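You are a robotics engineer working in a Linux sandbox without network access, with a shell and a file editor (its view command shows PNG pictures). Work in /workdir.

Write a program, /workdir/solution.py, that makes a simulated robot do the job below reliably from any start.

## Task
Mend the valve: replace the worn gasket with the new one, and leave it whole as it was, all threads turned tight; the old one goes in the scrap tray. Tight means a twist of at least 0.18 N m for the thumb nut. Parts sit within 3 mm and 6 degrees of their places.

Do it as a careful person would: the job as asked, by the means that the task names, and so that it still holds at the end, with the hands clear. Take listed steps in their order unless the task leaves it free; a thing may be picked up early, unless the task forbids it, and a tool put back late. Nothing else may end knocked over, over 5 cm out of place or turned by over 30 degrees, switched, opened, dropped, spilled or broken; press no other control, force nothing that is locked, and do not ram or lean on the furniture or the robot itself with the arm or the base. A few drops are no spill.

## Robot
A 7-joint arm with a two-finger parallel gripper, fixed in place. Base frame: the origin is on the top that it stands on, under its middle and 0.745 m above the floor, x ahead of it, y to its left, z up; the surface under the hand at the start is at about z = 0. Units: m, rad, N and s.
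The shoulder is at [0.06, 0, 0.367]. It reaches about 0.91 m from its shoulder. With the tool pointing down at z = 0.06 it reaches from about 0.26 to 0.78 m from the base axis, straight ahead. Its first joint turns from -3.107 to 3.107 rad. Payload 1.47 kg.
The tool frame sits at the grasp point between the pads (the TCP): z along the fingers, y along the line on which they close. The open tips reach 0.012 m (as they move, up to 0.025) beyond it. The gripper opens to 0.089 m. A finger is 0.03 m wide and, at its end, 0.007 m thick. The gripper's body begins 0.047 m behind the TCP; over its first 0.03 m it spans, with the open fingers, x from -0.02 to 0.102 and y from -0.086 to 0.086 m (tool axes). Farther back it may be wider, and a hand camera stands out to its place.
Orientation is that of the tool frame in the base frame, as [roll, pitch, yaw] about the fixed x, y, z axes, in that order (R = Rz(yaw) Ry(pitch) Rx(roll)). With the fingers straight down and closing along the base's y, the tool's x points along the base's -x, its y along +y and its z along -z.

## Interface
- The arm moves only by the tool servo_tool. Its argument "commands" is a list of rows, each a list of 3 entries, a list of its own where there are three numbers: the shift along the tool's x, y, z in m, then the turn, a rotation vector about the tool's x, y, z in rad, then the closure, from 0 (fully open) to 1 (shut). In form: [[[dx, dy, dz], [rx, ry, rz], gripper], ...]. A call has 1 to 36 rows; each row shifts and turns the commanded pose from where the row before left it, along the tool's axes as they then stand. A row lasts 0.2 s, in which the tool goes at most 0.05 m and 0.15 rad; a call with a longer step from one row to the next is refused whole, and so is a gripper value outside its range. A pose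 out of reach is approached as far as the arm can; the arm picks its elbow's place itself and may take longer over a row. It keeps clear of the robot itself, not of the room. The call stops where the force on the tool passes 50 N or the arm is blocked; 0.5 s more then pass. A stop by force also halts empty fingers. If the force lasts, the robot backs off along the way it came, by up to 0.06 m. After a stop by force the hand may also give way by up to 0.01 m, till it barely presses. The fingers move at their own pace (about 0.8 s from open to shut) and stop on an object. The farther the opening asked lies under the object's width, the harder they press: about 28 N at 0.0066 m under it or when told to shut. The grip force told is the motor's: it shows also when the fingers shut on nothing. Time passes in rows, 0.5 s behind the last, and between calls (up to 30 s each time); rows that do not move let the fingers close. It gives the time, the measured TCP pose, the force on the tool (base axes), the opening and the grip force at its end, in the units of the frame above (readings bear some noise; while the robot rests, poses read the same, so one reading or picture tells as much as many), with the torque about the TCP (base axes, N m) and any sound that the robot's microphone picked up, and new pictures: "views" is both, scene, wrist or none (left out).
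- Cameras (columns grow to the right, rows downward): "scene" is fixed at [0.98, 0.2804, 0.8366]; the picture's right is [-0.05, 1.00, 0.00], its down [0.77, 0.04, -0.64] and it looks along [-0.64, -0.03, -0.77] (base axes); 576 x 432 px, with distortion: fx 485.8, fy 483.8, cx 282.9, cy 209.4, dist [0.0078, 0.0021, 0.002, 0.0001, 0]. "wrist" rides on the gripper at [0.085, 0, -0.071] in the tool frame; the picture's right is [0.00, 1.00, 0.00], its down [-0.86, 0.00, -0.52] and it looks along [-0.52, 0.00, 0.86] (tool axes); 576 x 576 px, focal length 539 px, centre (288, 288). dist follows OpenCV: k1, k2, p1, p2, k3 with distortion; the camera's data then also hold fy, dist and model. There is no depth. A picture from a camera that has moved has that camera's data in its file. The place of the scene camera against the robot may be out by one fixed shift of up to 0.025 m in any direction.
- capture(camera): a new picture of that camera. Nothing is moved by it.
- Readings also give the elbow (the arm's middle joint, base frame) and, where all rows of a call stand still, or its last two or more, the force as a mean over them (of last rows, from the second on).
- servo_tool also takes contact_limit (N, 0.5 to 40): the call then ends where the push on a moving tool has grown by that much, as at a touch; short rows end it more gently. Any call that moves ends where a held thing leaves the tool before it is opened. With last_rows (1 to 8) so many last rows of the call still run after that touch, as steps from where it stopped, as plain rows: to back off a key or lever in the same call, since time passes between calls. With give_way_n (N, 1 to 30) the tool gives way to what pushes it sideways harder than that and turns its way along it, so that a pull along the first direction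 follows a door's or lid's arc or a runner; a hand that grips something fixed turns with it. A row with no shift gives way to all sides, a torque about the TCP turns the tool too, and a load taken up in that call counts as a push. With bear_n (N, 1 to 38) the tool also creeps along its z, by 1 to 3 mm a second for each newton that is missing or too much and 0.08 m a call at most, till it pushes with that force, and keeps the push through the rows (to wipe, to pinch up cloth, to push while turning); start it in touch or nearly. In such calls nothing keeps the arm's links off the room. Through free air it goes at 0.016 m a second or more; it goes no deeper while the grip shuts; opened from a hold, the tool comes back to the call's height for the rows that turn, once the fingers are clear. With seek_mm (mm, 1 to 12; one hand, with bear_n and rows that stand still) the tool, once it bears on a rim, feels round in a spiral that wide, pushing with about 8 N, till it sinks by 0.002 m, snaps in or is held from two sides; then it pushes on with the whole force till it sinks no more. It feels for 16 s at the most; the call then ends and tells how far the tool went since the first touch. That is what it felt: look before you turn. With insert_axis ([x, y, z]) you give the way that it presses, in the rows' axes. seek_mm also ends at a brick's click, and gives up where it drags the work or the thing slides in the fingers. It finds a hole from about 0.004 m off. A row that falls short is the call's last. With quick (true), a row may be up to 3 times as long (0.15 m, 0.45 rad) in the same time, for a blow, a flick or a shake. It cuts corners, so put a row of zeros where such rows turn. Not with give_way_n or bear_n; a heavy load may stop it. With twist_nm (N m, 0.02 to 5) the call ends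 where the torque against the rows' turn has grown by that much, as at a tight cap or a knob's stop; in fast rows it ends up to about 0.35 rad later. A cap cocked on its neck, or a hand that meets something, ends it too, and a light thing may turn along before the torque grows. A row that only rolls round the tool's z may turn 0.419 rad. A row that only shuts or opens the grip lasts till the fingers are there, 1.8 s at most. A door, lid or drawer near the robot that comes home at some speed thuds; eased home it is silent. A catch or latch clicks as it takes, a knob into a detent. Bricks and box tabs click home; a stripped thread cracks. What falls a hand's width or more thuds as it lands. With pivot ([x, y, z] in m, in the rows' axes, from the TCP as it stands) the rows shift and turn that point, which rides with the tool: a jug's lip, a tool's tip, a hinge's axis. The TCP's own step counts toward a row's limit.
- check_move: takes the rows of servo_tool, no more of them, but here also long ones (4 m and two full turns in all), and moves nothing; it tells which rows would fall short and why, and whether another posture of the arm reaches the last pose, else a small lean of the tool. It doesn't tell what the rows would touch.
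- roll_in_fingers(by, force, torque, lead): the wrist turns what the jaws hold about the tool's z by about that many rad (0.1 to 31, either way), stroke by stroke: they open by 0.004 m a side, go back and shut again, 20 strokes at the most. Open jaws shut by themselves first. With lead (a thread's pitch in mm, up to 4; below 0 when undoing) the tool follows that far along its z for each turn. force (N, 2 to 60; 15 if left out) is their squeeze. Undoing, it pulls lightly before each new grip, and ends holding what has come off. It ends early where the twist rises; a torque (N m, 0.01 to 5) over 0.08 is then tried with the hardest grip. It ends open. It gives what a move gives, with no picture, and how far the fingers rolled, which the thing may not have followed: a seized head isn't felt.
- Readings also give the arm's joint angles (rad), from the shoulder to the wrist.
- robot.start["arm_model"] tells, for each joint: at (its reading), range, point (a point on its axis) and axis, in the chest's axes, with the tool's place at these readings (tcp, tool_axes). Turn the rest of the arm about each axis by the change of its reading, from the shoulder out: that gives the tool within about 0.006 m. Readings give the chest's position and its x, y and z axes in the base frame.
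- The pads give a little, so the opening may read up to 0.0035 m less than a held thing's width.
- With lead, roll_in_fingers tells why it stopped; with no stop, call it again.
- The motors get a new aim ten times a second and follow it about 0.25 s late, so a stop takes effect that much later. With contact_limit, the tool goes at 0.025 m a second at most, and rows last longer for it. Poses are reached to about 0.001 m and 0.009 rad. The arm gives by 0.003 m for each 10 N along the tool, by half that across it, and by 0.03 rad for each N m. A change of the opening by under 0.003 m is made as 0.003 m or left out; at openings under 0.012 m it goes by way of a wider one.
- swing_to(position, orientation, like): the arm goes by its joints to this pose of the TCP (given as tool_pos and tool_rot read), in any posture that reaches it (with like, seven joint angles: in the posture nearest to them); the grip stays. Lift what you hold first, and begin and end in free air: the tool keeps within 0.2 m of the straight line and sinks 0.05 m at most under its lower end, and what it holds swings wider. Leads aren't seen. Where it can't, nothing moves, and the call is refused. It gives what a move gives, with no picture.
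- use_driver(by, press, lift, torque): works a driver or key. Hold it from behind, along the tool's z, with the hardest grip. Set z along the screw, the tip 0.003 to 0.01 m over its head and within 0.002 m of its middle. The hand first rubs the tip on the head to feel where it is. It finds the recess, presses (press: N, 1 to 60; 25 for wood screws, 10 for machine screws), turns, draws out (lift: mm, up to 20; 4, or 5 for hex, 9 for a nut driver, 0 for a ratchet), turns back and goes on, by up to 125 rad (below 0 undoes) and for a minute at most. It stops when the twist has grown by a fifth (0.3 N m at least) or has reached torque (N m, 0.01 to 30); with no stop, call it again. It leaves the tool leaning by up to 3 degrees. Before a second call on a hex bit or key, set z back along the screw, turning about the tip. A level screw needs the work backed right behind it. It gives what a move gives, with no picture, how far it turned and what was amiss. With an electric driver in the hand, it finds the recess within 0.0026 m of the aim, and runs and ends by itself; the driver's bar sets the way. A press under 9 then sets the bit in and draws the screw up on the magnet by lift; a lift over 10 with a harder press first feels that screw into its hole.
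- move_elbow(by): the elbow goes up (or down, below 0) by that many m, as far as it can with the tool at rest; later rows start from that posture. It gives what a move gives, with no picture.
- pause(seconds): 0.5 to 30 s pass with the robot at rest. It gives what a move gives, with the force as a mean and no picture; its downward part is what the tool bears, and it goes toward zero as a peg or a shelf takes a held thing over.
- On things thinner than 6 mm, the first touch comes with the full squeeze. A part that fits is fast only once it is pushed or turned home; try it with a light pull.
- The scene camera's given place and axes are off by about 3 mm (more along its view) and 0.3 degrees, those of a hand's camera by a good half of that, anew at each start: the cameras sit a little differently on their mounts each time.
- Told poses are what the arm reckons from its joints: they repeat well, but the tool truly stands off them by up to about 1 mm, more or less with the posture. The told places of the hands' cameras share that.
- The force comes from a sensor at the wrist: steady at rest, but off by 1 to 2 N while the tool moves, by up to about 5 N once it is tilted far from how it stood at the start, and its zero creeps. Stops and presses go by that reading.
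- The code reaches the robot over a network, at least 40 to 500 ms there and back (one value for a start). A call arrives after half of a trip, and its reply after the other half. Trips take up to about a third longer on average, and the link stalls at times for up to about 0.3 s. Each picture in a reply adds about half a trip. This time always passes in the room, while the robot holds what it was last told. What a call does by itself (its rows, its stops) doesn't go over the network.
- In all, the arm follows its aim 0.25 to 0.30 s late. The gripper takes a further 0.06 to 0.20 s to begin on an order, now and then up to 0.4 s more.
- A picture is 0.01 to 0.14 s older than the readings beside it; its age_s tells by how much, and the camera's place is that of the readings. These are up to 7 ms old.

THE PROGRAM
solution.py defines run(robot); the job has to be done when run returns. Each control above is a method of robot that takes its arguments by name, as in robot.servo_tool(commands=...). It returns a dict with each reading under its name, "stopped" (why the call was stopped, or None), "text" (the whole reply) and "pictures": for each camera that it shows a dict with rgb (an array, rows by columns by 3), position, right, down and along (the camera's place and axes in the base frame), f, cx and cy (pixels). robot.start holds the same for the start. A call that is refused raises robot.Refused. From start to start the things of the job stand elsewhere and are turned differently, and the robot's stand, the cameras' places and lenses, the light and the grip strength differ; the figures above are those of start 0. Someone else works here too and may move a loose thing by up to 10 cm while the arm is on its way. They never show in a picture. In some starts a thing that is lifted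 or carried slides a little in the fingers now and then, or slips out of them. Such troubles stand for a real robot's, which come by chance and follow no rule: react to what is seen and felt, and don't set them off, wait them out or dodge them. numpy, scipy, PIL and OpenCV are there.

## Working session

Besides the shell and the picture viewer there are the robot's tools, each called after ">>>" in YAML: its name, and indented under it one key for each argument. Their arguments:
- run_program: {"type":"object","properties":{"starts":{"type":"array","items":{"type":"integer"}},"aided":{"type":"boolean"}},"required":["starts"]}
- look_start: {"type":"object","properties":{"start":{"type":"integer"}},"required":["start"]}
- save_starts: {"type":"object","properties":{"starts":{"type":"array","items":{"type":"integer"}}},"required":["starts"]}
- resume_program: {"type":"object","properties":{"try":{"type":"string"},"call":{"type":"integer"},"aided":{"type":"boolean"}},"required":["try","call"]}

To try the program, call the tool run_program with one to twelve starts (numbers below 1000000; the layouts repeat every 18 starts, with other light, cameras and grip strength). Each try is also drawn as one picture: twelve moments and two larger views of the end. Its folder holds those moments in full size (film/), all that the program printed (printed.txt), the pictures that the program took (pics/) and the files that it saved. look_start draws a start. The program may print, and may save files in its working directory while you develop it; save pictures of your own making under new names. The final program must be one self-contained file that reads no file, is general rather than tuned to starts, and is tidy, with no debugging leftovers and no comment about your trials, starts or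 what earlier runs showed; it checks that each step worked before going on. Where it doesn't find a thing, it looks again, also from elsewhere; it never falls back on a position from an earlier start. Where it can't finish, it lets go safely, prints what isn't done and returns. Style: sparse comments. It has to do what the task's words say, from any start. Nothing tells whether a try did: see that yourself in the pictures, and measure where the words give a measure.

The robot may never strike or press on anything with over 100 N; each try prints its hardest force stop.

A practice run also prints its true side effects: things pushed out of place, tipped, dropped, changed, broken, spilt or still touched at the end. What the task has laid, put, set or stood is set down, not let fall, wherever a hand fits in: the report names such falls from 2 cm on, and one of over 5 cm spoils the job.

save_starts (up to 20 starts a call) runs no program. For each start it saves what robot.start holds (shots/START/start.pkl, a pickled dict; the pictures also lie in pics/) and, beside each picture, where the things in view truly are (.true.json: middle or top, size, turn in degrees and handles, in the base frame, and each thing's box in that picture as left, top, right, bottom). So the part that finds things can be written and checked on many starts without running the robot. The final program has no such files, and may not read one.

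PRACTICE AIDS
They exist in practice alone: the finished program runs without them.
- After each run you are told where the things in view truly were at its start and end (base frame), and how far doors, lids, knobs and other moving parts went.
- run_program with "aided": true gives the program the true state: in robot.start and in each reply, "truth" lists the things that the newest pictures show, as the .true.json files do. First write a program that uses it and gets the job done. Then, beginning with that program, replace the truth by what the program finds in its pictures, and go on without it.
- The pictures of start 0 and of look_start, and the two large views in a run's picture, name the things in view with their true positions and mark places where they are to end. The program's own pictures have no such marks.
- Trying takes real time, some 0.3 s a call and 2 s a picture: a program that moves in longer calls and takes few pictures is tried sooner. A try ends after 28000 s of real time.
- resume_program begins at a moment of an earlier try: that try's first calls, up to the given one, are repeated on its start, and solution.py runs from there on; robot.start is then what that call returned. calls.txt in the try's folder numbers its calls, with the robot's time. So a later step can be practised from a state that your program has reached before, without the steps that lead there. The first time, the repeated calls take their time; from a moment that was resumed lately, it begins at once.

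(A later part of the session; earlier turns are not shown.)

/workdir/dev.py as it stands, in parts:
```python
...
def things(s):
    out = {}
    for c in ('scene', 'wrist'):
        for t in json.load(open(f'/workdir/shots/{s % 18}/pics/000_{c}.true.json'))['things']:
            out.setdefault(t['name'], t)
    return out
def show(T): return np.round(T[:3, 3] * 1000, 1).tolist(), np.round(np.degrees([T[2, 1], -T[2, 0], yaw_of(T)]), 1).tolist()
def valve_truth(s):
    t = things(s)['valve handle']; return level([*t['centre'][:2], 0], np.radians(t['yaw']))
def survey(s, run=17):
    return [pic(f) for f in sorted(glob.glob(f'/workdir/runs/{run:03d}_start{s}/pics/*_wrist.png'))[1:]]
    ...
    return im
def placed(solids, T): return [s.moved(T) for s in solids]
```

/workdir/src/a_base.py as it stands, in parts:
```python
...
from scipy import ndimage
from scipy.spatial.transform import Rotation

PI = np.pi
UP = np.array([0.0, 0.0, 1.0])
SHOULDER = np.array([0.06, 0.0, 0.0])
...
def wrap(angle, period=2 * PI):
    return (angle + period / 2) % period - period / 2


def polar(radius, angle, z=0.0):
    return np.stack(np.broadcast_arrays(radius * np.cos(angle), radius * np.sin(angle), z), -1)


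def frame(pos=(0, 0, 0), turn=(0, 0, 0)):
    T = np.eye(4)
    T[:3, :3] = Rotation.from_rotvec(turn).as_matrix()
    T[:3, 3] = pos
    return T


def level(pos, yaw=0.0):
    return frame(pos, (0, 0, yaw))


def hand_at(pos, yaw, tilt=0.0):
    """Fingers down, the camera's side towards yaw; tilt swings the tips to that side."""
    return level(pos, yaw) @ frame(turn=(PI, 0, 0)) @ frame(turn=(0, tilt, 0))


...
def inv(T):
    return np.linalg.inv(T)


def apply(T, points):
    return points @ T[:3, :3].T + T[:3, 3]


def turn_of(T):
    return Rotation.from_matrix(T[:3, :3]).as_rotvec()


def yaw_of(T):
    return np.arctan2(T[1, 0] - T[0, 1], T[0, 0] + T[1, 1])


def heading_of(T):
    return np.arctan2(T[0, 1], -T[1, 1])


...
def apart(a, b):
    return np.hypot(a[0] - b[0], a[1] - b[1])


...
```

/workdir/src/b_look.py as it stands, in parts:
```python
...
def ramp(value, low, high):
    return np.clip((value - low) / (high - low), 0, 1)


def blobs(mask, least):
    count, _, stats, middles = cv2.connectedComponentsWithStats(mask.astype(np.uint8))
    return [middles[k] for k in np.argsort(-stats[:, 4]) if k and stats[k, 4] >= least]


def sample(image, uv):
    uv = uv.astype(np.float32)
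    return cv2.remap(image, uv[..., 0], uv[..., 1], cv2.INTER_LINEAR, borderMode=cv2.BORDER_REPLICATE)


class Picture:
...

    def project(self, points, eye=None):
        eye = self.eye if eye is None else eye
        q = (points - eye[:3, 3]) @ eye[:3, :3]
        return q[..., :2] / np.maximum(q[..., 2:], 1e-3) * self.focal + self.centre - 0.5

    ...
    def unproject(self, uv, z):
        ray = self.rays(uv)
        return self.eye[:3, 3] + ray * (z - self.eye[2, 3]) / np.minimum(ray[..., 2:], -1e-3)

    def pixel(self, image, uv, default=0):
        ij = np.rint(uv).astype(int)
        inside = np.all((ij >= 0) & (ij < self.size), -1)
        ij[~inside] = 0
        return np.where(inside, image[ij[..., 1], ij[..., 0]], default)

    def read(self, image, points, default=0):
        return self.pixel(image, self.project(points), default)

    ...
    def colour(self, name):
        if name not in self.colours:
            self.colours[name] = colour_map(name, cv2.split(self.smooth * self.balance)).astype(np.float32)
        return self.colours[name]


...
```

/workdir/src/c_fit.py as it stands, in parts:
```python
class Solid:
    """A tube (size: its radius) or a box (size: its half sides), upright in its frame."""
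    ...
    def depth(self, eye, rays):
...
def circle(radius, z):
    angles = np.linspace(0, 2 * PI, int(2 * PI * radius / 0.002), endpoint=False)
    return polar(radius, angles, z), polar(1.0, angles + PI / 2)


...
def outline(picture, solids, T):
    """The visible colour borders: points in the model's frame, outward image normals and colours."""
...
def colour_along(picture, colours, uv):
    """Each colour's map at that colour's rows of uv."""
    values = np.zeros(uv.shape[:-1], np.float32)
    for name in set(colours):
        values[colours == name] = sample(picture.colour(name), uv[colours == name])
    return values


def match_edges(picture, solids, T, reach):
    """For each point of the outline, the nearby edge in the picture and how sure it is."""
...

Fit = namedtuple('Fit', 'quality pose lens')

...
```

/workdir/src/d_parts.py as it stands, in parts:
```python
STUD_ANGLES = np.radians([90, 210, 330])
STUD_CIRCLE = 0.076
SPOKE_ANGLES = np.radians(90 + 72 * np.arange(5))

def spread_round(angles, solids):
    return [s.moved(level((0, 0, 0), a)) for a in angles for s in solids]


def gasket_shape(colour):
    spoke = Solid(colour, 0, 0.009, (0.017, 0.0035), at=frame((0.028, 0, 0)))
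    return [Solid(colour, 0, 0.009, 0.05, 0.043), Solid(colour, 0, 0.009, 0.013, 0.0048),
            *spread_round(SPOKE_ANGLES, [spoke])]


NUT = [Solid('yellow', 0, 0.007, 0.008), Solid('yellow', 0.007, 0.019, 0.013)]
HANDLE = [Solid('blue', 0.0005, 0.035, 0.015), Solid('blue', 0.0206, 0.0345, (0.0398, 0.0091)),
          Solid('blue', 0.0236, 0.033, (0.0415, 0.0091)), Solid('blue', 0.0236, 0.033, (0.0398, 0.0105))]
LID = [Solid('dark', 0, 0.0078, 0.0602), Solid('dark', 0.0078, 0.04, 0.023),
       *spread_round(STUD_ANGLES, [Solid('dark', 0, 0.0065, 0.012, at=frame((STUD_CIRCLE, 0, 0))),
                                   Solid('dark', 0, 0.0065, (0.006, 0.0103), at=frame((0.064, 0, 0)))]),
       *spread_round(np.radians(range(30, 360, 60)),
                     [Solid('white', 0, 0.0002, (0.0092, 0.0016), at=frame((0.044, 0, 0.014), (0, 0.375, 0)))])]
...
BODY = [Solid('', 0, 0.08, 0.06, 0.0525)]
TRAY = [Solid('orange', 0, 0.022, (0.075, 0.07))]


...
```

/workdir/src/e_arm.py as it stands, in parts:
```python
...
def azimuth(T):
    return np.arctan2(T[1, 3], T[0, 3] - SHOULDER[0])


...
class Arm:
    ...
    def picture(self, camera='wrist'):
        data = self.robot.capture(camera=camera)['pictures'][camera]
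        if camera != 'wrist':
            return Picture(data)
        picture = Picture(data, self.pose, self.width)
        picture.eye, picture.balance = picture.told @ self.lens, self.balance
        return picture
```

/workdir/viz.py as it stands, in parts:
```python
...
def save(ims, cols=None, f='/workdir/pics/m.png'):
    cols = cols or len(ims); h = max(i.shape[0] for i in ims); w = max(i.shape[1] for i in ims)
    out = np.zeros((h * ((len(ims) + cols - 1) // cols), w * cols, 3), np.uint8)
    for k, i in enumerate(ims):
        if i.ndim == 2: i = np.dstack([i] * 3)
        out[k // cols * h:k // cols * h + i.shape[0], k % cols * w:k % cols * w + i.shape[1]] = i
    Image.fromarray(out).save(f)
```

>>> run_program:
  starts: [8,5]
  aided: true

```text
start 8: the program ran to its end; ended at 27 s after 16 calls; force stops 0; side effects: none; picture: runs/019_start8/film.png
truly, at the start (base frame, m): new gasket middle [0.463, -0.026, 0.005], turned 171.0 degrees; valve lid middle [0.3, 0.099, 0.1], turned 0.0 degrees; thumb nut middle [0.3, 0.161, 0.095], turned 0.0 degrees; thumb nut middle [0.234, 0.047, 0.096], turned 0.0 degrees; thumb nut middle [0.366, 0.047, 0.096], turned 0.0 degrees; valve handle middle [0.3, 0.085, 0.145], turned 0.0 degrees; valve scrap top [0.665, 0.15, 0.004], turned 0.0 degrees; leaflet middle [0.421, 0.4, 0.133], turned -14.0 degrees
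truly, at the end (base frame, m): new gasket middle [0.463, -0.026, 0.005], turned 171.0 degrees; valve rotor middle [0.3, 0.085, 0.106], turned 0.0 degrees; valve lid middle [0.3, 0.099, 0.1], turned 0.0 degrees; thumb nut middle [0.3, 0.161, 0.095], turned 0.0 degrees; thumb nut middle [0.234, 0.047, 0.096], turned 0.0 degrees; thumb nut middle [0.366, 0.047, 0.096], turned 0.0 degrees; valve handle middle [0.3, 0.085, 0.145], turned 0.0 degrees; valve scrap top [0.665, 0.15, 0.004], turned 0.0 degrees; leaflet middle [0.421, 0.4, 0.133], turned -14.0 degrees
True
5.6 [0.255 0.24  0.   ] [0.2 0.2 0.5] [-0.001  0.002  0.   ] [0.344, -0.679, -0.003, 2.889, -0.002, 0.929, 0.002] [-0.0751, -0.0478, 0.628] None
6.7 [0.255 0.2   0.   ] [ 0.5  0.1 -0.1] [ 0.002 -0.002  0.   ] [0.342, -0.565, -0.003, 2.95, -0.002, 0.759, 0.0] [-0.0458, -0.0379, 0.6429] None
8.2 [0.18 0.2  0.  ] [-0.  -0.3  0. ] [-0.002  0.    -0.003] [0.45, -1.073, -0.274, 3.163, -0.279, 1.054, 0.19] [-0.1439, -0.1139, 0.5509] None
10.4 [0.18  0.135 0.   ] [ 0.2 -0.2  0. ] [-0.004 -0.003 -0.005] [1.033, -1.326, -1.351, 3.145, -1.353, 1.33, 0.768] [-0.0401, -0.2679, 0.4489] None
11.8 [0.18  0.135 1.   ] [0.1 0.2 0.3] [-0.002  0.002 -0.005] [1.035, -1.407, -1.393, 3.147, -1.395, 1.403, -0.227] [-0.0421, -0.2739, 0.424] None
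13.2 [0.18  0.135 2.   ] [-0.3  0.3 -0.1] [-0.002  0.002 -0.003] [1.049, -1.471, -1.419, 3.143, -1.417, 1.47, -1.216] [-0.0399, -0.2781, 0.404] None
14.1 [0.18  0.135 2.4  ] [-0.2  0.1  0. ] [0.    0.002 0.001] [1.056, -1.492, -1.428, 3.142, -1.426, 1.491, -1.609] [-0.0389, -0.2792, 0.3982] None
16.1 [0.18  0.135 0.   ] [0.4 0.5 0. ] [-0.002 -0.001  0.004] [1.026, -1.333, -1.354, 3.147, -1.356, 1.335, 0.771] [-0.042, -0.268, 0.4469] None
17.4 [ 0.18   0.135 -1.   ] [0.6 0.  0. ] [-0.004 -0.     0.004] [1.0, -1.244, -1.309, 3.15, -1.311, 1.246, 1.751] [-0.0451, -0.257, 0.4741] None
18.8 [ 0.18   0.135 -2.   ] [ 0.4 -0.3  0. ] [-0.002  0.002  0.002] [0.986, -1.211, -1.288, 3.154, -1.293, 1.21, 2.737] [-0.0471, -0.2522, 0.4839] None
19.8 [ 0.18   0.135 -2.4  ] [-0.5 -0.9  0. ] [-0.     0.003 -0.073] [0.991, -1.201, -1.286, 3.15, -1.29, 1.201, 3.065] [-0.0441, -0.2519, 0.487] None
21.8 [0.18  0.135 0.   ] [ 0.4 -0.1  0.8] [ 0.001  0.002 -0.078] [1.037, -1.405, -1.393, 3.147, -1.396, 1.403, 0.702] [-0.0419, -0.274, 0.4241] None
23.8 [0.18  0.135 2.   ] [-0.1  0.4  0.5] [-0.001  0.005 -0.082] [1.059, -1.524, -1.443, 3.138, -1.438, 1.522, -1.29] [-0.0381, -0.28, 0.388] None
26.7 [ 0.18   0.135 -2.   ] [0.1 0.2 0.5] [-0.001  0.004 -0.071] [1.002, -1.246, -1.309, 3.152, -1.314, 1.248, 2.679] [-0.0439, -0.258, 0.4731] None

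start 5: the program ran to its end; ended at 28 s after 16 calls; force stops 0; side effects: none; picture: runs/019_start5/film.png
truly, at the start (base frame, m): new gasket middle [0.383, -0.334, 0.005], turned 57.0 degrees; valve lid middle [0.247, -0.178, 0.1], turned -45.0 degrees; thumb nut middle [0.291, -0.134, 0.095], turned -45.0 degrees; thumb nut middle [0.164, -0.168, 0.096], turned -45.0 degrees; thumb nut middle [0.257, -0.261, 0.096], turned -45.0 degrees; valve handle middle [0.237, -0.187, 0.145], turned -45.0 degrees; valve scrap top [0.541, -0.399, 0.004], turned -45.0 degrees
truly, at the end (base frame, m): new gasket middle [0.383, -0.334, 0.005], turned 57.0 degrees; valve lid middle [0.247, -0.178, 0.1], turned -45.0 degrees; thumb nut middle [0.291, -0.134, 0.095], turned -45.0 degrees; thumb nut middle [0.164, -0.168, 0.096], turned -45.0 degrees; thumb nut middle [0.257, -0.261, 0.096], turned -45.0 degrees; valve handle middle [0.237, -0.187, 0.145], turned -45.0 degrees; valve scrap top [0.541, -0.399, 0.004], turned -45.0 degrees; leaflet middle [0.426, 0.045, 0.133], turned -54.0 degrees
True
5.0 [0.257 0.24  0.   ] [ 0.1 -0.4  0.6] [-0.002 -0.002  0.002] [-0.815, -0.66, 0.005, 2.876, 0.002, 0.927, 0.002] [-0.0351, 0.1009, 0.631] None
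6.3 [0.257 0.2   0.   ] [-0.4 -0.1  0.5] [-0.001 -0.005  0.002] [-0.813, -0.548, 0.0, 2.939, 0.0, 0.756, 0.003] [-0.0141, 0.078, 0.6449] None
8.7 [0.197 0.2   0.   ] [ 0.3 -0.1  0.3] [-0.001  0.002 -0.   ] [-0.417, -1.126, -0.777, 3.075, -0.757, 1.171, 0.548] [-0.1819, 0.0669, 0.527] None
10.2 [0.197 0.135 0.   ] [-0.3 -0.2  0.4] [-0.002 -0.002 -0.002] [-0.387, -0.78, -1.023, 3.129, -1.011, 0.789, 0.611] [-0.13, 0.029, 0.595] None
11.8 [0.197 0.135 1.   ] [0.5 0.1 0.4] [-0.001  0.003 -0.005] [-0.298, -0.895, -1.155, 3.115, -1.134, 0.902, -0.321] [-0.1599, 0.0179, 0.567] None
13.2 [0.197 0.135 2.   ] [-0.1  0.   0.3] [-0.006  0.    -0.006] [-0.236, -1.028, -1.251, 3.105, -1.234, 1.035, -1.264] [-0.1868, 0.0081, 0.532] None
14.4 [0.197 0.135 2.4  ] [ 0.2 -0.1  0.1] [-0.002  0.    -0.002] [-0.215, -1.075, -1.278, 3.1, -1.257, 1.084, -1.644] [-0.1952, 0.0042, 0.52] None
16.5 [0.197 0.135 0.   ] [0.  0.1 0.2] [-0.    -0.     0.004] [-0.386, -0.789, -1.031, 3.129, -1.021, 0.794, 0.618] [-0.132, 0.029, 0.593] None
18.1 [ 0.197  0.135 -1.   ] [ 0.1 -0.3  0.2] [-0.     0.003  0.003] [-0.51, -0.691, -0.855, 3.15, -0.867, 0.686, 1.524] [-0.0989, 0.044, 0.6152] None
19.6 [ 0.197  0.135 -2.   ] [0.1 0.1 0.1] [ 0.002  0.004 -0.   ] [-0.593, -0.651, -0.731, 3.161, -0.754, 0.637, 2.449] [-0.081, 0.0529, 0.624] None
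20.8 [ 0.197  0.135 -2.4  ] [0.5 0.3 0.5] [-0.001  0.003  0.005] [-0.579, -0.654, -0.752, 3.159, -0.77, 0.644, 2.862] [-0.0828, 0.0511, 0.623] None
23.0 [0.197 0.135 0.   ] [ 0.1 -0.2  0.5] [ 0.004 -0.    -0.002] [-0.304, -0.887, -1.148, 3.115, -1.126, 0.895, 0.679] [-0.1577, 0.0179, 0.5689] None
25.2 [0.197 0.135 2.   ] [-0.3 -0.4  0.8] [ 0.002  0.003 -0.005] [-0.19, -1.124, -1.312, 3.093, -1.286, 1.136, -1.234] [-0.2029, -0.0011, 0.506] None
28.3 [ 0.197  0.135 -2.   ] [-0.2  0.1 -0.1] [-0.002  0.002  0.005] [-0.52, -0.682, -0.833, 3.15, -0.84, 0.681, 2.51] [-0.0959, 0.045, 0.617] None
```

```bash
cd /workdir
python - <<'EOF'
s = open('src/c_fit.py').read()
i = s.index("Fit = namedtuple")
s = s[:i] + '''Fit = namedtuple('Fit', 'quality pose')


def shifted(guess, about, change):
    return about @ frame(change[:3], change[3:]) @ inv(about) @ guess


def fit(picture, solids, guess, spread, about, x):
    """Draws the outline onto the picture's edges, from x spreads away from the guess."""
    def misses(x):
        return np.sum((picture.project(apply(shifted(guess, about, x * spread), points)) - found) * normal, 1)

    for reach in (7, 7, 5, 4, 3, 2, 2):
        points, normal, found, sure = match_edges(picture, solids, shifted(guess, about, x * spread), reach)
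        if sure.sum() < 8:
            return Fit(0.0, guess)
        miss = misses(x)
        J = np.stack([(misses(x + 0.01 * step) - miss) / 0.01 for step in np.eye(6)], 1)
        change = np.zeros(6)
        for tolerance in np.geomspace(reach, max(reach / 4, 0.9), 4):
            weight = sure / (1 + ((miss + J @ change) / tolerance) ** 2) ** 2 * 60 / len(sure)
            change = -np.linalg.solve(J.T * weight @ J + np.eye(6), J.T * weight @ miss + x)
        x = x + change
    return Fit(np.sum(sure * (np.abs(misses(x)) < 1.5)) / max(len(sure), 25), shifted(guess, about, x * spread))


def rate(picture, solids, guess, about, changes):
    """How well the colours agree with the outline for each small change of the guess."""
    points, normal, colours = outline(picture, solids, guess)
    if len(points) < 15:
        return np.full(len(changes), -1.0)
    some = np.linspace(0, len(points) - 1, min(len(points), 140)).astype(int)
    local = apply(inv(about) @ guess, points[some])
    moved = np.einsum('kij,nj->nki', Rotation.from_rotvec(changes[:, 3:]).as_matrix(), local) + changes[:, :3]
    uv = picture.project(apply(about, moved))
    width = np.clip(0.0015 * picture.focal[0] / np.linalg.norm(guess[:3, 3] - picture.eye[:3, 3]), 1.5, 5)
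    inner, outer = (colour_along(picture, colours[some], uv + s * normal[some, None]) for s in (-width, width))
    return np.clip(inner - outer, -0.3, 1).mean(0)


def locate(picture, solids, guesses, spread, about=None):
    """The best fit near any of the guesses, which may be off by spread along and round the axes of about."""
    spread, random, starts = np.array(spread, float), np.random.default_rng(0), []
    for guess in guesses * max(4 // len(guesses), 1):
        axes = level(guess[:3, 3]) if about is None else about
        x = random.normal(size=(500, 6)) * (spread > 0)
        score = rate(picture, solids, guess, axes, x * spread)
        starts.append((score.max(), guess, axes, x[score.argmax()]))
    starts.sort(key=lambda start: -start[0])
    return max((fit(picture, solids, guess, spread, axes, x) for _, guess, axes, x in starts[:4]),
               key=lambda found: found.quality)


def likely_places(picture, colour, z, inner, outer, count):
    """Where on the plane at z the picture shows a ring or disc of that colour."""
    cell = 0.003
    steps = np.arange(-0.5, 0.5, cell)
    x, y = np.meshgrid(steps, steps)
    grid = picture.unproject(picture.centre, z) + np.stack([x, y, 0 * x], -1)
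    uv = picture.project(grid)
    seen = picture.pixel(picture.clear, uv, False).astype(np.float32)
    shade = sample(picture.colour(colour), uv) * seen
    half = int(outer / cell) + 4
    r = cell * np.hypot(*np.mgrid[-half:half + 1, -half:half + 1])
    ring = (inner <= r) & (r <= outer)
    means = []
    for kernel in (ring, ~ring & (inner - 0.009 < r) & (r < outer + 0.009)):
        kernel = (kernel / kernel.sum()).astype(np.float32)
        share = cv2.filter2D(seen, -1, kernel)
        means.append(np.where(share > 0.55, cv2.filter2D(shade, -1, kernel) / np.maximum(share, 0.1), np.nan))
    response = np.nan_to_num(means[0] - means[1])
    peaks = (response > 0.15) & (response == ndimage.maximum_filter(response, 9))
    return grid[peaks][np.argsort(-response[peaks])[:count]]
'''
open('src/c_fit.py','w').write(s)
s = open('src/b_look.py').read()
s = s.replace('''    def project(self, points, eye=None):
        eye = self.eye if eye is None else eye
        q = (points - eye[:3, 3]) @ eye[:3, :3]
''', '''    def project(self, points):
        q = (points - self.eye[:3, 3]) @ self.eye[:3, :3]
''')
open('src/b_look.py','w').write(s)
s = open('src/d_parts.py').read()
s = s.replace('''def spread_round(angles, solids):
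    return [s.moved(level((0, 0, 0), a)) for a in angles for s in solids]
''', '''def placed(solids, T):
    return [s.moved(T) for s in solids]


def spread_round(angles, solids):
    return [s for a in angles for s in placed(solids, level((0, 0, 0), a))]
''')
s = s.replace('''TRAY = [Solid('orange', 0, 0.022, (0.075, 0.07))]
''', '''TRAY = [Solid('orange', 0, 0.022, (0.074, 0.069))]
GASKET_Z, ROTOR_Z, LID_Z, NUT_Z, HANDLE_Z = 0.054, 0.063, 0.08, 0.086, 0.128
VALVE = [*placed(LID, frame(LID_Z * UP)), *placed(HANDLE, frame(HANDLE_Z * UP)),
         *spread_round(STUD_ANGLES, placed(NUT, frame((STUD_CIRCLE, 0, NUT_Z))))]


def spot_valve(picture):
    """A rough pose of the whole valve from its handle and nuts."""
    blue, yellow = picture.colour('blue'), cv2.GaussianBlur(picture.colour('yellow'), (0, 0), 2)
    steps = np.arange(-0.018, 0.0181, 0.003)
    dx, dy, yaw = (a.ravel() for a in np.meshgrid(steps, steps, np.radians(np.arange(0, 360, 4))))
    best = Fit(0.0, None)
    for uv in blobs(blue > 0.5, 60)[:8]:
        middle = picture.unproject(uv, 0.154) * [1, 1, 0] + np.stack([dx, dy, 0 * dx], -1)
        nuts = picture.read(yellow, middle[:, None] + polar(STUD_CIRCLE, yaw[:, None] + STUD_ANGLES, 0.1))
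        bar = picture.read(blue, middle[:, None] + polar(np.linspace(-0.036, 0.036, 7), yaw[:, None], 0.158))
        lid = picture.read(np.maximum(yellow, blue), middle[:, None] + polar(0.05, yaw[:, None] + STUD_ANGLES, 0.09))
        score = nuts.mean(1) * bar.mean(1) * (1 - 0.3 * lid.mean(1))
        k = score.argmax()
        if score[k] > best.quality:
            best = Fit(score[k], level(middle[k], yaw[k]))
    return best


def calibrate(sightings):
    """The valve's pose and the hand camera's error, from (picture, pose seen, its accuracy) at several headings."""
    marks = np.vstack([polar(0.06, STUD_ANGLES, 0.095), [(0, 0, 0.16)]])
    first = sightings[-1][1] * 1
    first[2, 3] = 0

    def unknowns(x):
        return first @ level(x[:3], x[3]), frame(x[4:7], x[7:])

    def misses(x):
        valve, lens = unknowns(x)
        seen = [(apply(p.told @ lens @ inv(p.eye) @ T, marks) - apply(valve, marks)).ravel() / (2 * accuracy)
                for p, T, accuracy in sightings]
        return np.concatenate([*seen, x[2:3] / 0.0003, x[4:7] / 0.002, x[7:] / 0.003])

    return unknowns(least_squares(misses, np.zeros(10), x_scale=0.001).x)
''')
s += '''

class Part:
    """A loose thing: its shape, how it is gripped, and where it is believed to be."""

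    def __init__(self, name, solids, outline, disc, fold, grip=None, width=0.0):
        self.name, self.solids, self.disc, self.fold, self.width = name, solids, disc, fold, width
        self.radius, self.height = outline
        self.grip = grip
        self.pose = self.home = self.held = self.parking = None

    @property
    def opening(self):
        return self.width + (0.009 if self.fold == 5 else 0.016)

    def alike(self, T):
        """The poses that look the same as T."""
        return [T @ level((0, 0, 0), a) for a in np.linspace(0, 2 * PI, self.fold or 18, endpoint=False)]

    def turned_like(self, T, other):
        """Of the poses that look the same as T, the one turned most like the other."""
        turn = yaw_of(inv(T) @ other)
        return T @ level((0, 0, 0), turn - wrap(turn, 2 * PI / self.fold) if self.fold else turn)

    def hunt(self, picture, floor=0.0, taken=()):
        """Looks all over the picture for the thing, standing upright."""
        z, inner, outer = self.disc
        places = likely_places(picture, self.solids[0].colour, floor + z, inner, outer, 5)
        turns = np.arange(0, 2 * PI / self.fold, 0.2) if self.fold in (2, 3, 5) else [0.0]
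        slack = max(0.004, self.height / 6)
        fits = [locate(picture, self.solids, [level((x, y, floor), a) for a in turns], (slack, slack, 0.001, 0, 0, 0.1))
                for x, y, _ in places if all(apart((x, y), other) > 0.02 for other in taken)]
        return max(fits, key=lambda found: found.quality, default=Fit(0.0, None))


def gasket(name, colour):
    corner = hand_at(polar(0.032, SPOKE_ANGLES[0], 0.0022), SPOKE_ANGLES[0] + PI, 0.44)
    return Part(name, gasket_shape(colour), (0.05, 0.009), (0.006, 0.043, 0.05), 5, corner @ frame((0.015, 0, -0.025)), 0.007)


def from_above(z):
    return hand_at(z * UP, 0.0)
'''
open('src/d_parts.py','w').write(s)
EOF
sed -i 's/^from scipy.spatial/from scipy.optimize import least_squares\nfrom scipy.spatial/' src/a_base.py
sed -i '/^def placed/d' dev.py
cat > /tmp/a.py <<'EOF'
exec(open('/workdir/dev.py').read())
np.set_printoptions(linewidth=200, precision=2, suppress=True)
G = gasket('new', 'dark'); tray = Part('tray', TRAY, (0.1, 0.022), (0.015, 0, 0.07), 2)
for s in range(12):
    V = valve_truth(s); ps = survey(s); th = things(s)
    if s in (5, 9): ps = ps[1:3]
    t = time.time(); si = []
    for p in ps:
        r = spot_valve(p)
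        f = locate(p, VALVE, [r.pose], (.004,.004,.002,0,0,.05)); si.append((p, f.pose, 0.001))
        g = G.hunt(p); tr = tray.hunt(p)
        Gt = level(th['new gasket']['centre'], np.radians(th['new gasket']['yaw'])); Tt = level(th['valve scrap']['top'], np.radians(th['valve scrap']['yaw']))
        print(s, f'valve {r.quality:.2f} {f.quality:.2f}', f'gasket {g.quality:.2f}', show(inv(Gt) @ G.turned_like(g.pose, Gt)) if g.quality > 0.3 else '', f'tray {tr.quality:.2f}', show(inv(Tt) @ tray.turned_like(tr.pose, Tt)) if tr.quality > 0.1 else '')
    W, L = calibrate(si)
    print('    ', show(inv(V) @ W), L[:3,3]*1000, turn_of(L)*1000, round(time.time()-t,1))
EOF
python /tmp/a.py
```

```text
0 valve 1.00 0.94 gasket 0.60 ([-0.4, 1.2, -5.0], [0.0, -0.0, -0.4]) tray 0.00 
0 valve 1.00 0.92 gasket 0.19  tray 0.00 
0 valve 0.83 0.81 gasket 0.69 ([0.4, 1.6, -5.1], [0.0, -0.0, -0.4]) tray 0.00 
0 valve 0.95 0.83 gasket 0.67 ([-0.3, 2.1, -5.0], [0.0, -0.0, -0.7]) tray 0.32 ([4.7, 23.1, -4.8], [0.0, -0.0, 89.9])
     ([1.3, 0.8, -0.0], [0.0, -0.0, -0.3]) [-0.17  0.18  0.07] [-0.25 -0.29 -0.12] 8.3
1 valve 0.99 0.91 gasket 0.66 ([-0.7, 1.9, -4.7], [0.0, -0.0, -0.6]) tray 0.20 ([-42.6, 1.5, -4.0], [0.0, -0.0, 0.8])
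1 valve 1.00 0.90 gasket 0.26  tray 0.00 
1 valve 0.80 0.85 gasket 0.57 ([-1.4, 1.1, -4.8], [0.0, -0.0, -0.9]) tray 0.00 
1 valve 1.00 0.83 gasket 0.72 ([-0.9, 1.4, -4.9], [0.0, -0.0, 0.3]) tray 0.58 ([5.9, -1.0, -4.9], [0.0, -0.0, -0.4])
     ([0.2, 0.9, 0.0], [0.0, -0.0, -0.0]) [0.28 0.03 1.73] [-0.08  0.09 -0.04] 8.3
2 valve 1.00 0.92 gasket 0.72 ([1.0, 0.7, -5.5], [0.0, -0.0, -0.8]) tray 0.15 ([-51.8, 1.1, -4.5], [0.0, -0.0, 3.7])
2 valve 1.00 0.91 gasket 0.33 ([209.9, 306.8, -4.7], [0.0, -0.0, -9.2]) tray 0.00 
2 valve 0.87 0.84 gasket 0.17  tray 0.00 
2 valve 1.00 0.83 gasket 0.67 ([1.0, -0.9, -5.5], [0.0, -0.0, -0.6]) tray 0.12 ([10.0, -29.6, -4.8], [0.0, -0.0, 52.1])
     ([0.3, 1.2, -0.0], [0.0, -0.0, -0.2]) [-0.73  0.14 -1.12] [ 0.05 -0.47 -0.05] 7.7
3 valve 1.00 0.94 gasket 0.67 ([2.9, 4.6, -4.9], [0.0, -0.0, -0.4]) tray 0.11 ([-70.2, -4.5, -4.2], [0.0, -0.0, 5.7])
3 valve 1.00 0.89 gasket 0.31 ([-302.1, -390.6, -5.2], [0.0, -0.0, 18.7]) tray 0.00 
3 valve 0.90 0.81 gasket 0.65 ([-1.6, -1.5, -5.2], [0.0, -0.0, -0.3]) tray 0.00 
3 valve 1.00 0.87 gasket 0.63 ([3.3, -0.8, -5.0], [0.0, -0.0, 0.6]) tray 0.14 ([-78.9, -4.3, -4.2], [0.0, -0.0, 0.2])
     ([0.9, -0.6, 0.0], [0.0, -0.0, 0.0]) [2.19 0.98 0.93] [-0.72  1.6   0.25] 7.5
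4 valve 1.00 0.93 gasket 0.27  tray 0.00 
4 valve 1.00 0.88 gasket 0.29  tray 0.00 
4 valve 0.71 0.77 gasket 0.17  tray 0.00 
4 valve 0.90 0.87 gasket 0.74 ([-0.7, -2.9, -4.8], [0.0, -0.0, -0.7]) tray 0.30 ([-27.3, -3.0, -4.1], [0.0, -0.0, -0.0])
     ([-1.5, -0.7, 0.0], [0.0, -0.0, -0.1]) [-0.02 -1.99  0.17] [ 1.23 -0.01 -0.01] 8.4
5 valve 1.00 0.92 gasket 0.27  tray 0.00 
5 valve 0.79 0.82 gasket 0.18  tray 0.00 
     ([1.0, 0.6, 0.0], [0.0, -0.0, 0.1]) [-0.48  2.34  1.57] [-1.77 -0.38 -0.07] 4.3
6 valve 1.00 0.90 gasket 0.64 ([-0.7, -1.4, -5.4], [0.0, -0.0, -0.3]) tray 0.12 ([-33.1, 26.2, -4.0], [0.0, -0.0, -64.7])
6 valve 1.00 0.87 gasket 0.63 ([1.2, 0.1, -5.4], [0.0, -0.0, -0.3]) tray 0.00 
6 valve 0.87 0.81 gasket 0.19  tray 0.00 
6 valve 0.90 0.85 gasket 0.59 ([-1.8, 0.3, -5.4], [0.0, -0.0, -0.4]) tray 0.00 
     ([0.7, -0.6, -0.0], [0.0, -0.0, 0.0]) [ 0.46 -0.23 -1.82] [0.32 0.35 0.06] 9.0
7 valve 1.00 0.92 gasket 0.67 ([-2.0, 1.0, -5.6], [0.0, -0.0, -0.1]) tray 0.11 ([-60.9, 2.0, -4.5], [0.0, -0.0, -0.4])
7 valve 1.00 0.87 gasket 0.26  tray 0.00 
7 valve 0.85 0.83 gasket 0.67 ([-0.9, -0.1, -5.3], [0.0, -0.0, -0.4]) tray 0.00 
7 valve 1.00 0.84 gasket 0.76 ([-0.7, 1.1, -5.3], [0.0, -0.0, -0.4]) tray 0.13 ([10.1, -30.4, -4.7], [0.0, -0.0, 53.0])
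     ([-0.3, 1.8, -0.0], [0.0, -0.0, -0.2]) [-0.13  0.11 -0.92] [ 0.02 -0.18 -0.06] 8.7
8 valve 1.00 0.90 gasket 0.39 ([9.2, -6.0, -4.9], [0.0, -0.0, 0.8]) tray 0.00 
8 valve 1.00 0.82 gasket 0.18  tray 0.00 
8 valve 0.89 0.80 gasket 0.68 ([-1.9, 1.2, -5.2], [0.0, -0.0, 0.0]) tray 0.00 
8 valve 1.00 0.85 gasket 0.70 ([1.6, -3.1, -5.3], [0.0, -0.0, -0.1]) tray 0.60 ([0.2, 0.9, -6.1], [0.0, -0.0, -0.8])
     ([-1.3, -0.8, -0.0], [0.0, -0.0, -0.0]) [-2.64  0.79 -0.34] [-0.52 -1.85 -0.25] 9.5
9 valve 1.00 0.93 gasket 0.29  tray 0.00 
9 valve 0.88 0.85 gasket 0.19  tray 0.00 
     ([1.0, -0.2, 0.0], [0.0, -0.0, -0.1]) [ 1.22 -0.21  0.12] [0.12 0.86 0.12] 4.4
10 valve 1.00 0.90 gasket 0.60 ([3.8, 1.2, -5.1], [0.0, -0.0, 0.1]) tray 0.06 
10 valve 1.00 0.84 gasket 0.17  tray 0.00 
10 valve 0.84 0.80 gasket 0.18  tray 0.00 
10 valve 0.90 0.84 gasket 0.77 ([3.2, -1.4, -5.2], [0.0, -0.0, 0.7]) tray 0.30 ([-32.0, 0.2, -4.3], [0.0, -0.0, 0.0])
     ([-2.4, -0.0, 0.0], [0.0, -0.0, 0.1]) [-0.56  1.1   1.74] [-1.02 -0.42 -0.07] 9.0
11 valve 1.00 0.92 gasket 0.76 ([3.5, 0.2, -4.7], [0.0, -0.0, -0.1]) tray 0.35 ([-26.9, 4.0, -4.4], [0.0, -0.0, 0.5])
11 valve 1.00 0.90 gasket 0.19  tray 0.00 
11 valve 0.97 0.84 gasket 0.15  tray 0.00 
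11 valve 0.89 0.86 gasket 0.76 ([2.9, -4.1, -4.5], [0.0, -0.0, -0.5]) tray 0.00 
     ([0.4, -1.5, 0.0], [0.0, -0.0, 0.1]) [-1.67 -1.17  0.78] [ 0.76 -0.99 -0.05] 9.4
```

```bash
cd /workdir && cat > src/f_bench.py <<'EOF'


WOOD = np.array([1.0, 0.8, 0.57])
CELL = 0.005
# Low points of the hand in the tool frame: finger roots, body and camera, and the box on its back.
HAND = np.array([(x, y, -0.02) for x in (-0.02, 0.02) for y in (-0.05, 0.05)]
                + [(x, y, -0.047) for x in (-0.02, 0.04) for y in (-0.07, 0, 0.07)]
                + [(0.105, y, -0.047) for y in (-0.045, 0, 0.045)] + [(-0.085, y, -0.08) for y in (-0.04, 0.04)])


def wood_colour(pictures, valve):
    """The colour of the bench round the valve, with green at 1."""
    ring = apply(valve, polar(np.array([[0.11], [0.125], [0.14]]), np.linspace(0, 2 * PI, 90)).reshape(-1, 3))
    rgb = np.vstack([sample(p.smooth, p.project(ring)[None])[0][p.read(p.clear, ring, False)] for p in pictures]) + 1
    rgb = rgb[(rgb[:, 0] > 1.2 * rgb[:, 2]) & (rgb[:, 0] < 250)]
    return np.median(rgb / rgb[:, 1:2], 0)


def wooden(picture):
    r, g, b = cv2.split(cv2.GaussianBlur(picture.smooth, (0, 0), 1.5) * picture.balance / WOOD.astype(np.float32) + 1)
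    glare = ramp(picture.smooth[..., 0], 235, 255)
    return (np.abs(np.log(r / g) + 0.02 * glare) < 0.085) & (np.abs(np.log(b / g) - 0.02) < 0.13) & (g > 45)


def strain(hand):
    """A measure of how awkward a pose of the hand is for the arm; above 1 it is hardly in reach."""
    wrist = apply(hand, np.array([0, 0, -0.247]))
    reach = np.hypot(apart(wrist, SHOULDER), wrist[2] - 0.367)
    off = abs(wrap(heading_of(hand) - azimuth(hand)))
    return ramp(0.34 - reach, 0, 0.2) * 2 + ramp(reach, 0.6, 0.8) * 2 + 0.1 * off + ramp(off, 2.0, 3.0) * 2


class Bench:
    """Where the bench top is bare, and what stands on it."""

    def __init__(self, valve, pictures, known):
        self.origin = valve[:3, 3] * [1, 1, 0] - [0.6, 0.6, 0]
        steps = np.arange(0, 1.2, CELL)
        x, y = np.meshgrid(steps, steps, indexing='ij')
        self.grid = self.origin + np.stack([x, y, 0 * x], -1)
        votes = np.zeros(x.shape)
        for picture in pictures:
            eye = picture.eye[:3, 3]
            behind = Solid('', 0, 0.125, 0.1, at=valve).depth(eye, (self.grid - eye).reshape(-1, 3)).reshape(x.shape) < 1
            seen = picture.read(picture.clear, self.grid, False)
            votes += np.where(picture.read(wooden(picture), self.grid, False), 1.0, -0.9 * ~behind) * seen
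        top = votes > 0
        for middle, radius, _ in known:
            top |= np.linalg.norm(self.grid[..., :2] - middle[:2], axis=-1) < radius + 0.012
        top = ndimage.binary_opening(ndimage.binary_closing(top), iterations=2)
        labels, _ = ndimage.label(top)
        top = labels == labels[len(steps) // 2, len(steps) // 2]
        self.margin = CELL * (ndimage.distance_transform_edt(top) - ndimage.distance_transform_edt(~top))

    def inland(self, points):
        """How far the points lie from the bench's edge and from things unknown."""
        ij = np.clip(np.rint((points - self.origin)[..., :2] / CELL), 0, len(self.margin) - 1).astype(int)
        return self.margin[ij[..., 0], ij[..., 1]]

    def gap(self, points, things):
        """The room round the points; things are (middle, radius, top)."""
        room = self.inland(points) + points[..., 2] / 4
        for middle, radius, top in things:
            beside = np.linalg.norm(points[..., :2] - middle[:2], axis=-1) - radius
            room = np.minimum(room, np.maximum(beside, points[..., 2] - top))
        return room

    def parking(self, part, start, things, tall):
        """A bare place for the part with room for the hand, and the hand's heading there."""
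        places = self.grid[::2, ::2].reshape(-1, 3)
        reach = np.linalg.norm((places - SHOULDER)[:, :2], axis=1)
        places = places[(self.inland(places) > part.radius) & (reach > 0.27) & (reach < 0.68)]
        bearing = np.arctan2(places[:, 1], places[:, 0] - SHOULDER[0])
        radius = max(part.radius, part.opening / 2 + 0.012)
        edge = self.inland(places) - radius
        room = self.gap(places, things) - radius
        worth = (np.minimum(room, 0.03) + 3 * np.minimum(room - 0.012, 0) + 0.5 * np.minimum(edge, 0.06)
                 - 0.07 * np.linalg.norm(places[:, :2] - start[:2], axis=1))
        best = -np.inf, None, None
        for off in np.linspace(-1.8, 1.8, 9):
            low = apply(part.grip, HAND)
            turn = (bearing + off)[:, None]
            points = places[:, None] + polar(np.hypot(low[:, 0], low[:, 1]), turn + np.arctan2(low[:, 1], low[:, 0]), low[:, 2])
            total = worth + 3 * np.minimum(self.gap(points, tall).min(1) - 0.015, 0) - 0.002 * abs(off)
            if len(total) and total.max() > best[0]:
                k = total.argmax()
                best = total[k], places[k], bearing[k] + off
        return best
EOF
cat > /tmp/a.py <<'EOF'
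exec(open('/workdir/dev.py').read())
np.set_printoptions(linewidth=200, precision=2, suppress=True)
ims=[]; ms=[]
for s in range(12):
    V = valve_truth(s); ps = survey(s); th = things(s)
    if s in (5, 9): ps = ps[1:3]
    w = wood_colour(ps, V)
    for p in ps: p.balance = (WOOD / WOOD[1] / w).astype(np.float32)
    Tt = level(th['valve scrap']['top'], np.radians(th['valve scrap']['yaw']))
    known = [(V[:3,3], 0.1, 0.02), (V[:3,3], 0.09, 0.111), (np.array(th['new gasket']['centre']), 0.05, 0.009)] + [(apply(Tt, np.array([x,y,0])), 0.05, 0.022) for x in (-.04,.04) for y in (-.035,.035)]
    t = time.time(); b = Bench(V, ps, known)
    im = np.dstack([(b.margin.T[::-1] > 0) * 160] * 3).astype(np.uint8); im = cv2.resize(im, None, fx=2, fy=2, interpolation=cv2.INTER_NEAREST)
    px = lambda P: (int((P[0]-b.origin[0])/CELL*2), int(480-(P[1]-b.origin[1])/CELL*2))
    for c, r, _ in known: cv2.circle(im, px(c), int(r/CELL*2), (0,0,255), 1)
    cv2.circle(im, px(SHOULDER), 20, (255,255,255), 1)
    cv2.line(im, px(apply(V, np.array([-.6,-.225,0]))), px(apply(V, np.array([.6,-.225,0]))), (0,255,0), 1)
    th2 = list(known); out=[]
    for name, R, H, gz, wd in (('lid', .088, .04, .05, .046), ('rotor', .05, .085, .087, .018), ('handle', .043, .035, .042, .03)) + (('nut', .013, .019, .034, .026),)*3:
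        part = Part(name, NUT, (R, H), None, 0, from_above(gz), wd)
        sc, P, h = b.parking(part, V[:3,3], th2, known)
        out.append(round(sc*1000))
        if P is None: continue
        th2.append((P, R, H)); cv2.circle(im, px(P), int(R/CELL*2), (255,255,0), 1); cv2.line(im, px(P), px(P+polar(.06,h)), (255,0,0), 1)
    print(s, w, out, round(time.time()-t,2)); ims.append(im[40:440, 40:440])
    if s in (0,4,6): ms += [cv2.resize(np.where(wooden(p)[...,None], p.rgb//2+np.array([0,100,0],np.uint8), p.rgb), (400,400)) for p in ps]
save(ims,4); save(ms,4,'/workdir/pics/n.png')
EOF
python /tmp/a.py
```

```text
0 [1.25 1.   0.72] [8, 47, 47, 34, 30, 1] 0.53
1 [1.21 1.   0.8 ] [19, 44, 43, 46, 41, 37] 0.52
2 [1.22 1.   0.72] [38, 47, 43, 39, 38, 27] 0.63
3 [1.25 1.   0.7 ] [-2, 47, 33, 34, 28, 14] 0.53
4 [1.24 1.   0.71] [24, 47, 38, 34, 29, 25] 0.56
5 [1.26 1.   0.7 ] [-222, 8, 0, -54, -71, -76] 0.28
6 [1.27 1.   0.71] [38, 47, 46, 39, 28, 25] 0.56
7 [1.26 1.   0.72] [21, 38, 29, 32, 30, 28] 0.59
8 [1.29 1.   0.71] [10, 47, 39, 33, 31, 31] 0.6
9 [1.14 1.   0.79] [-190, -29, -110, -104, -128, -130] 0.22
10 [1.27 1.   0.71] [24, 47, 47, 46, 39, 37] 0.63
11 [1.16 1.   0.78] [45, 47, 28, 29, 21, 17] 0.48
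```

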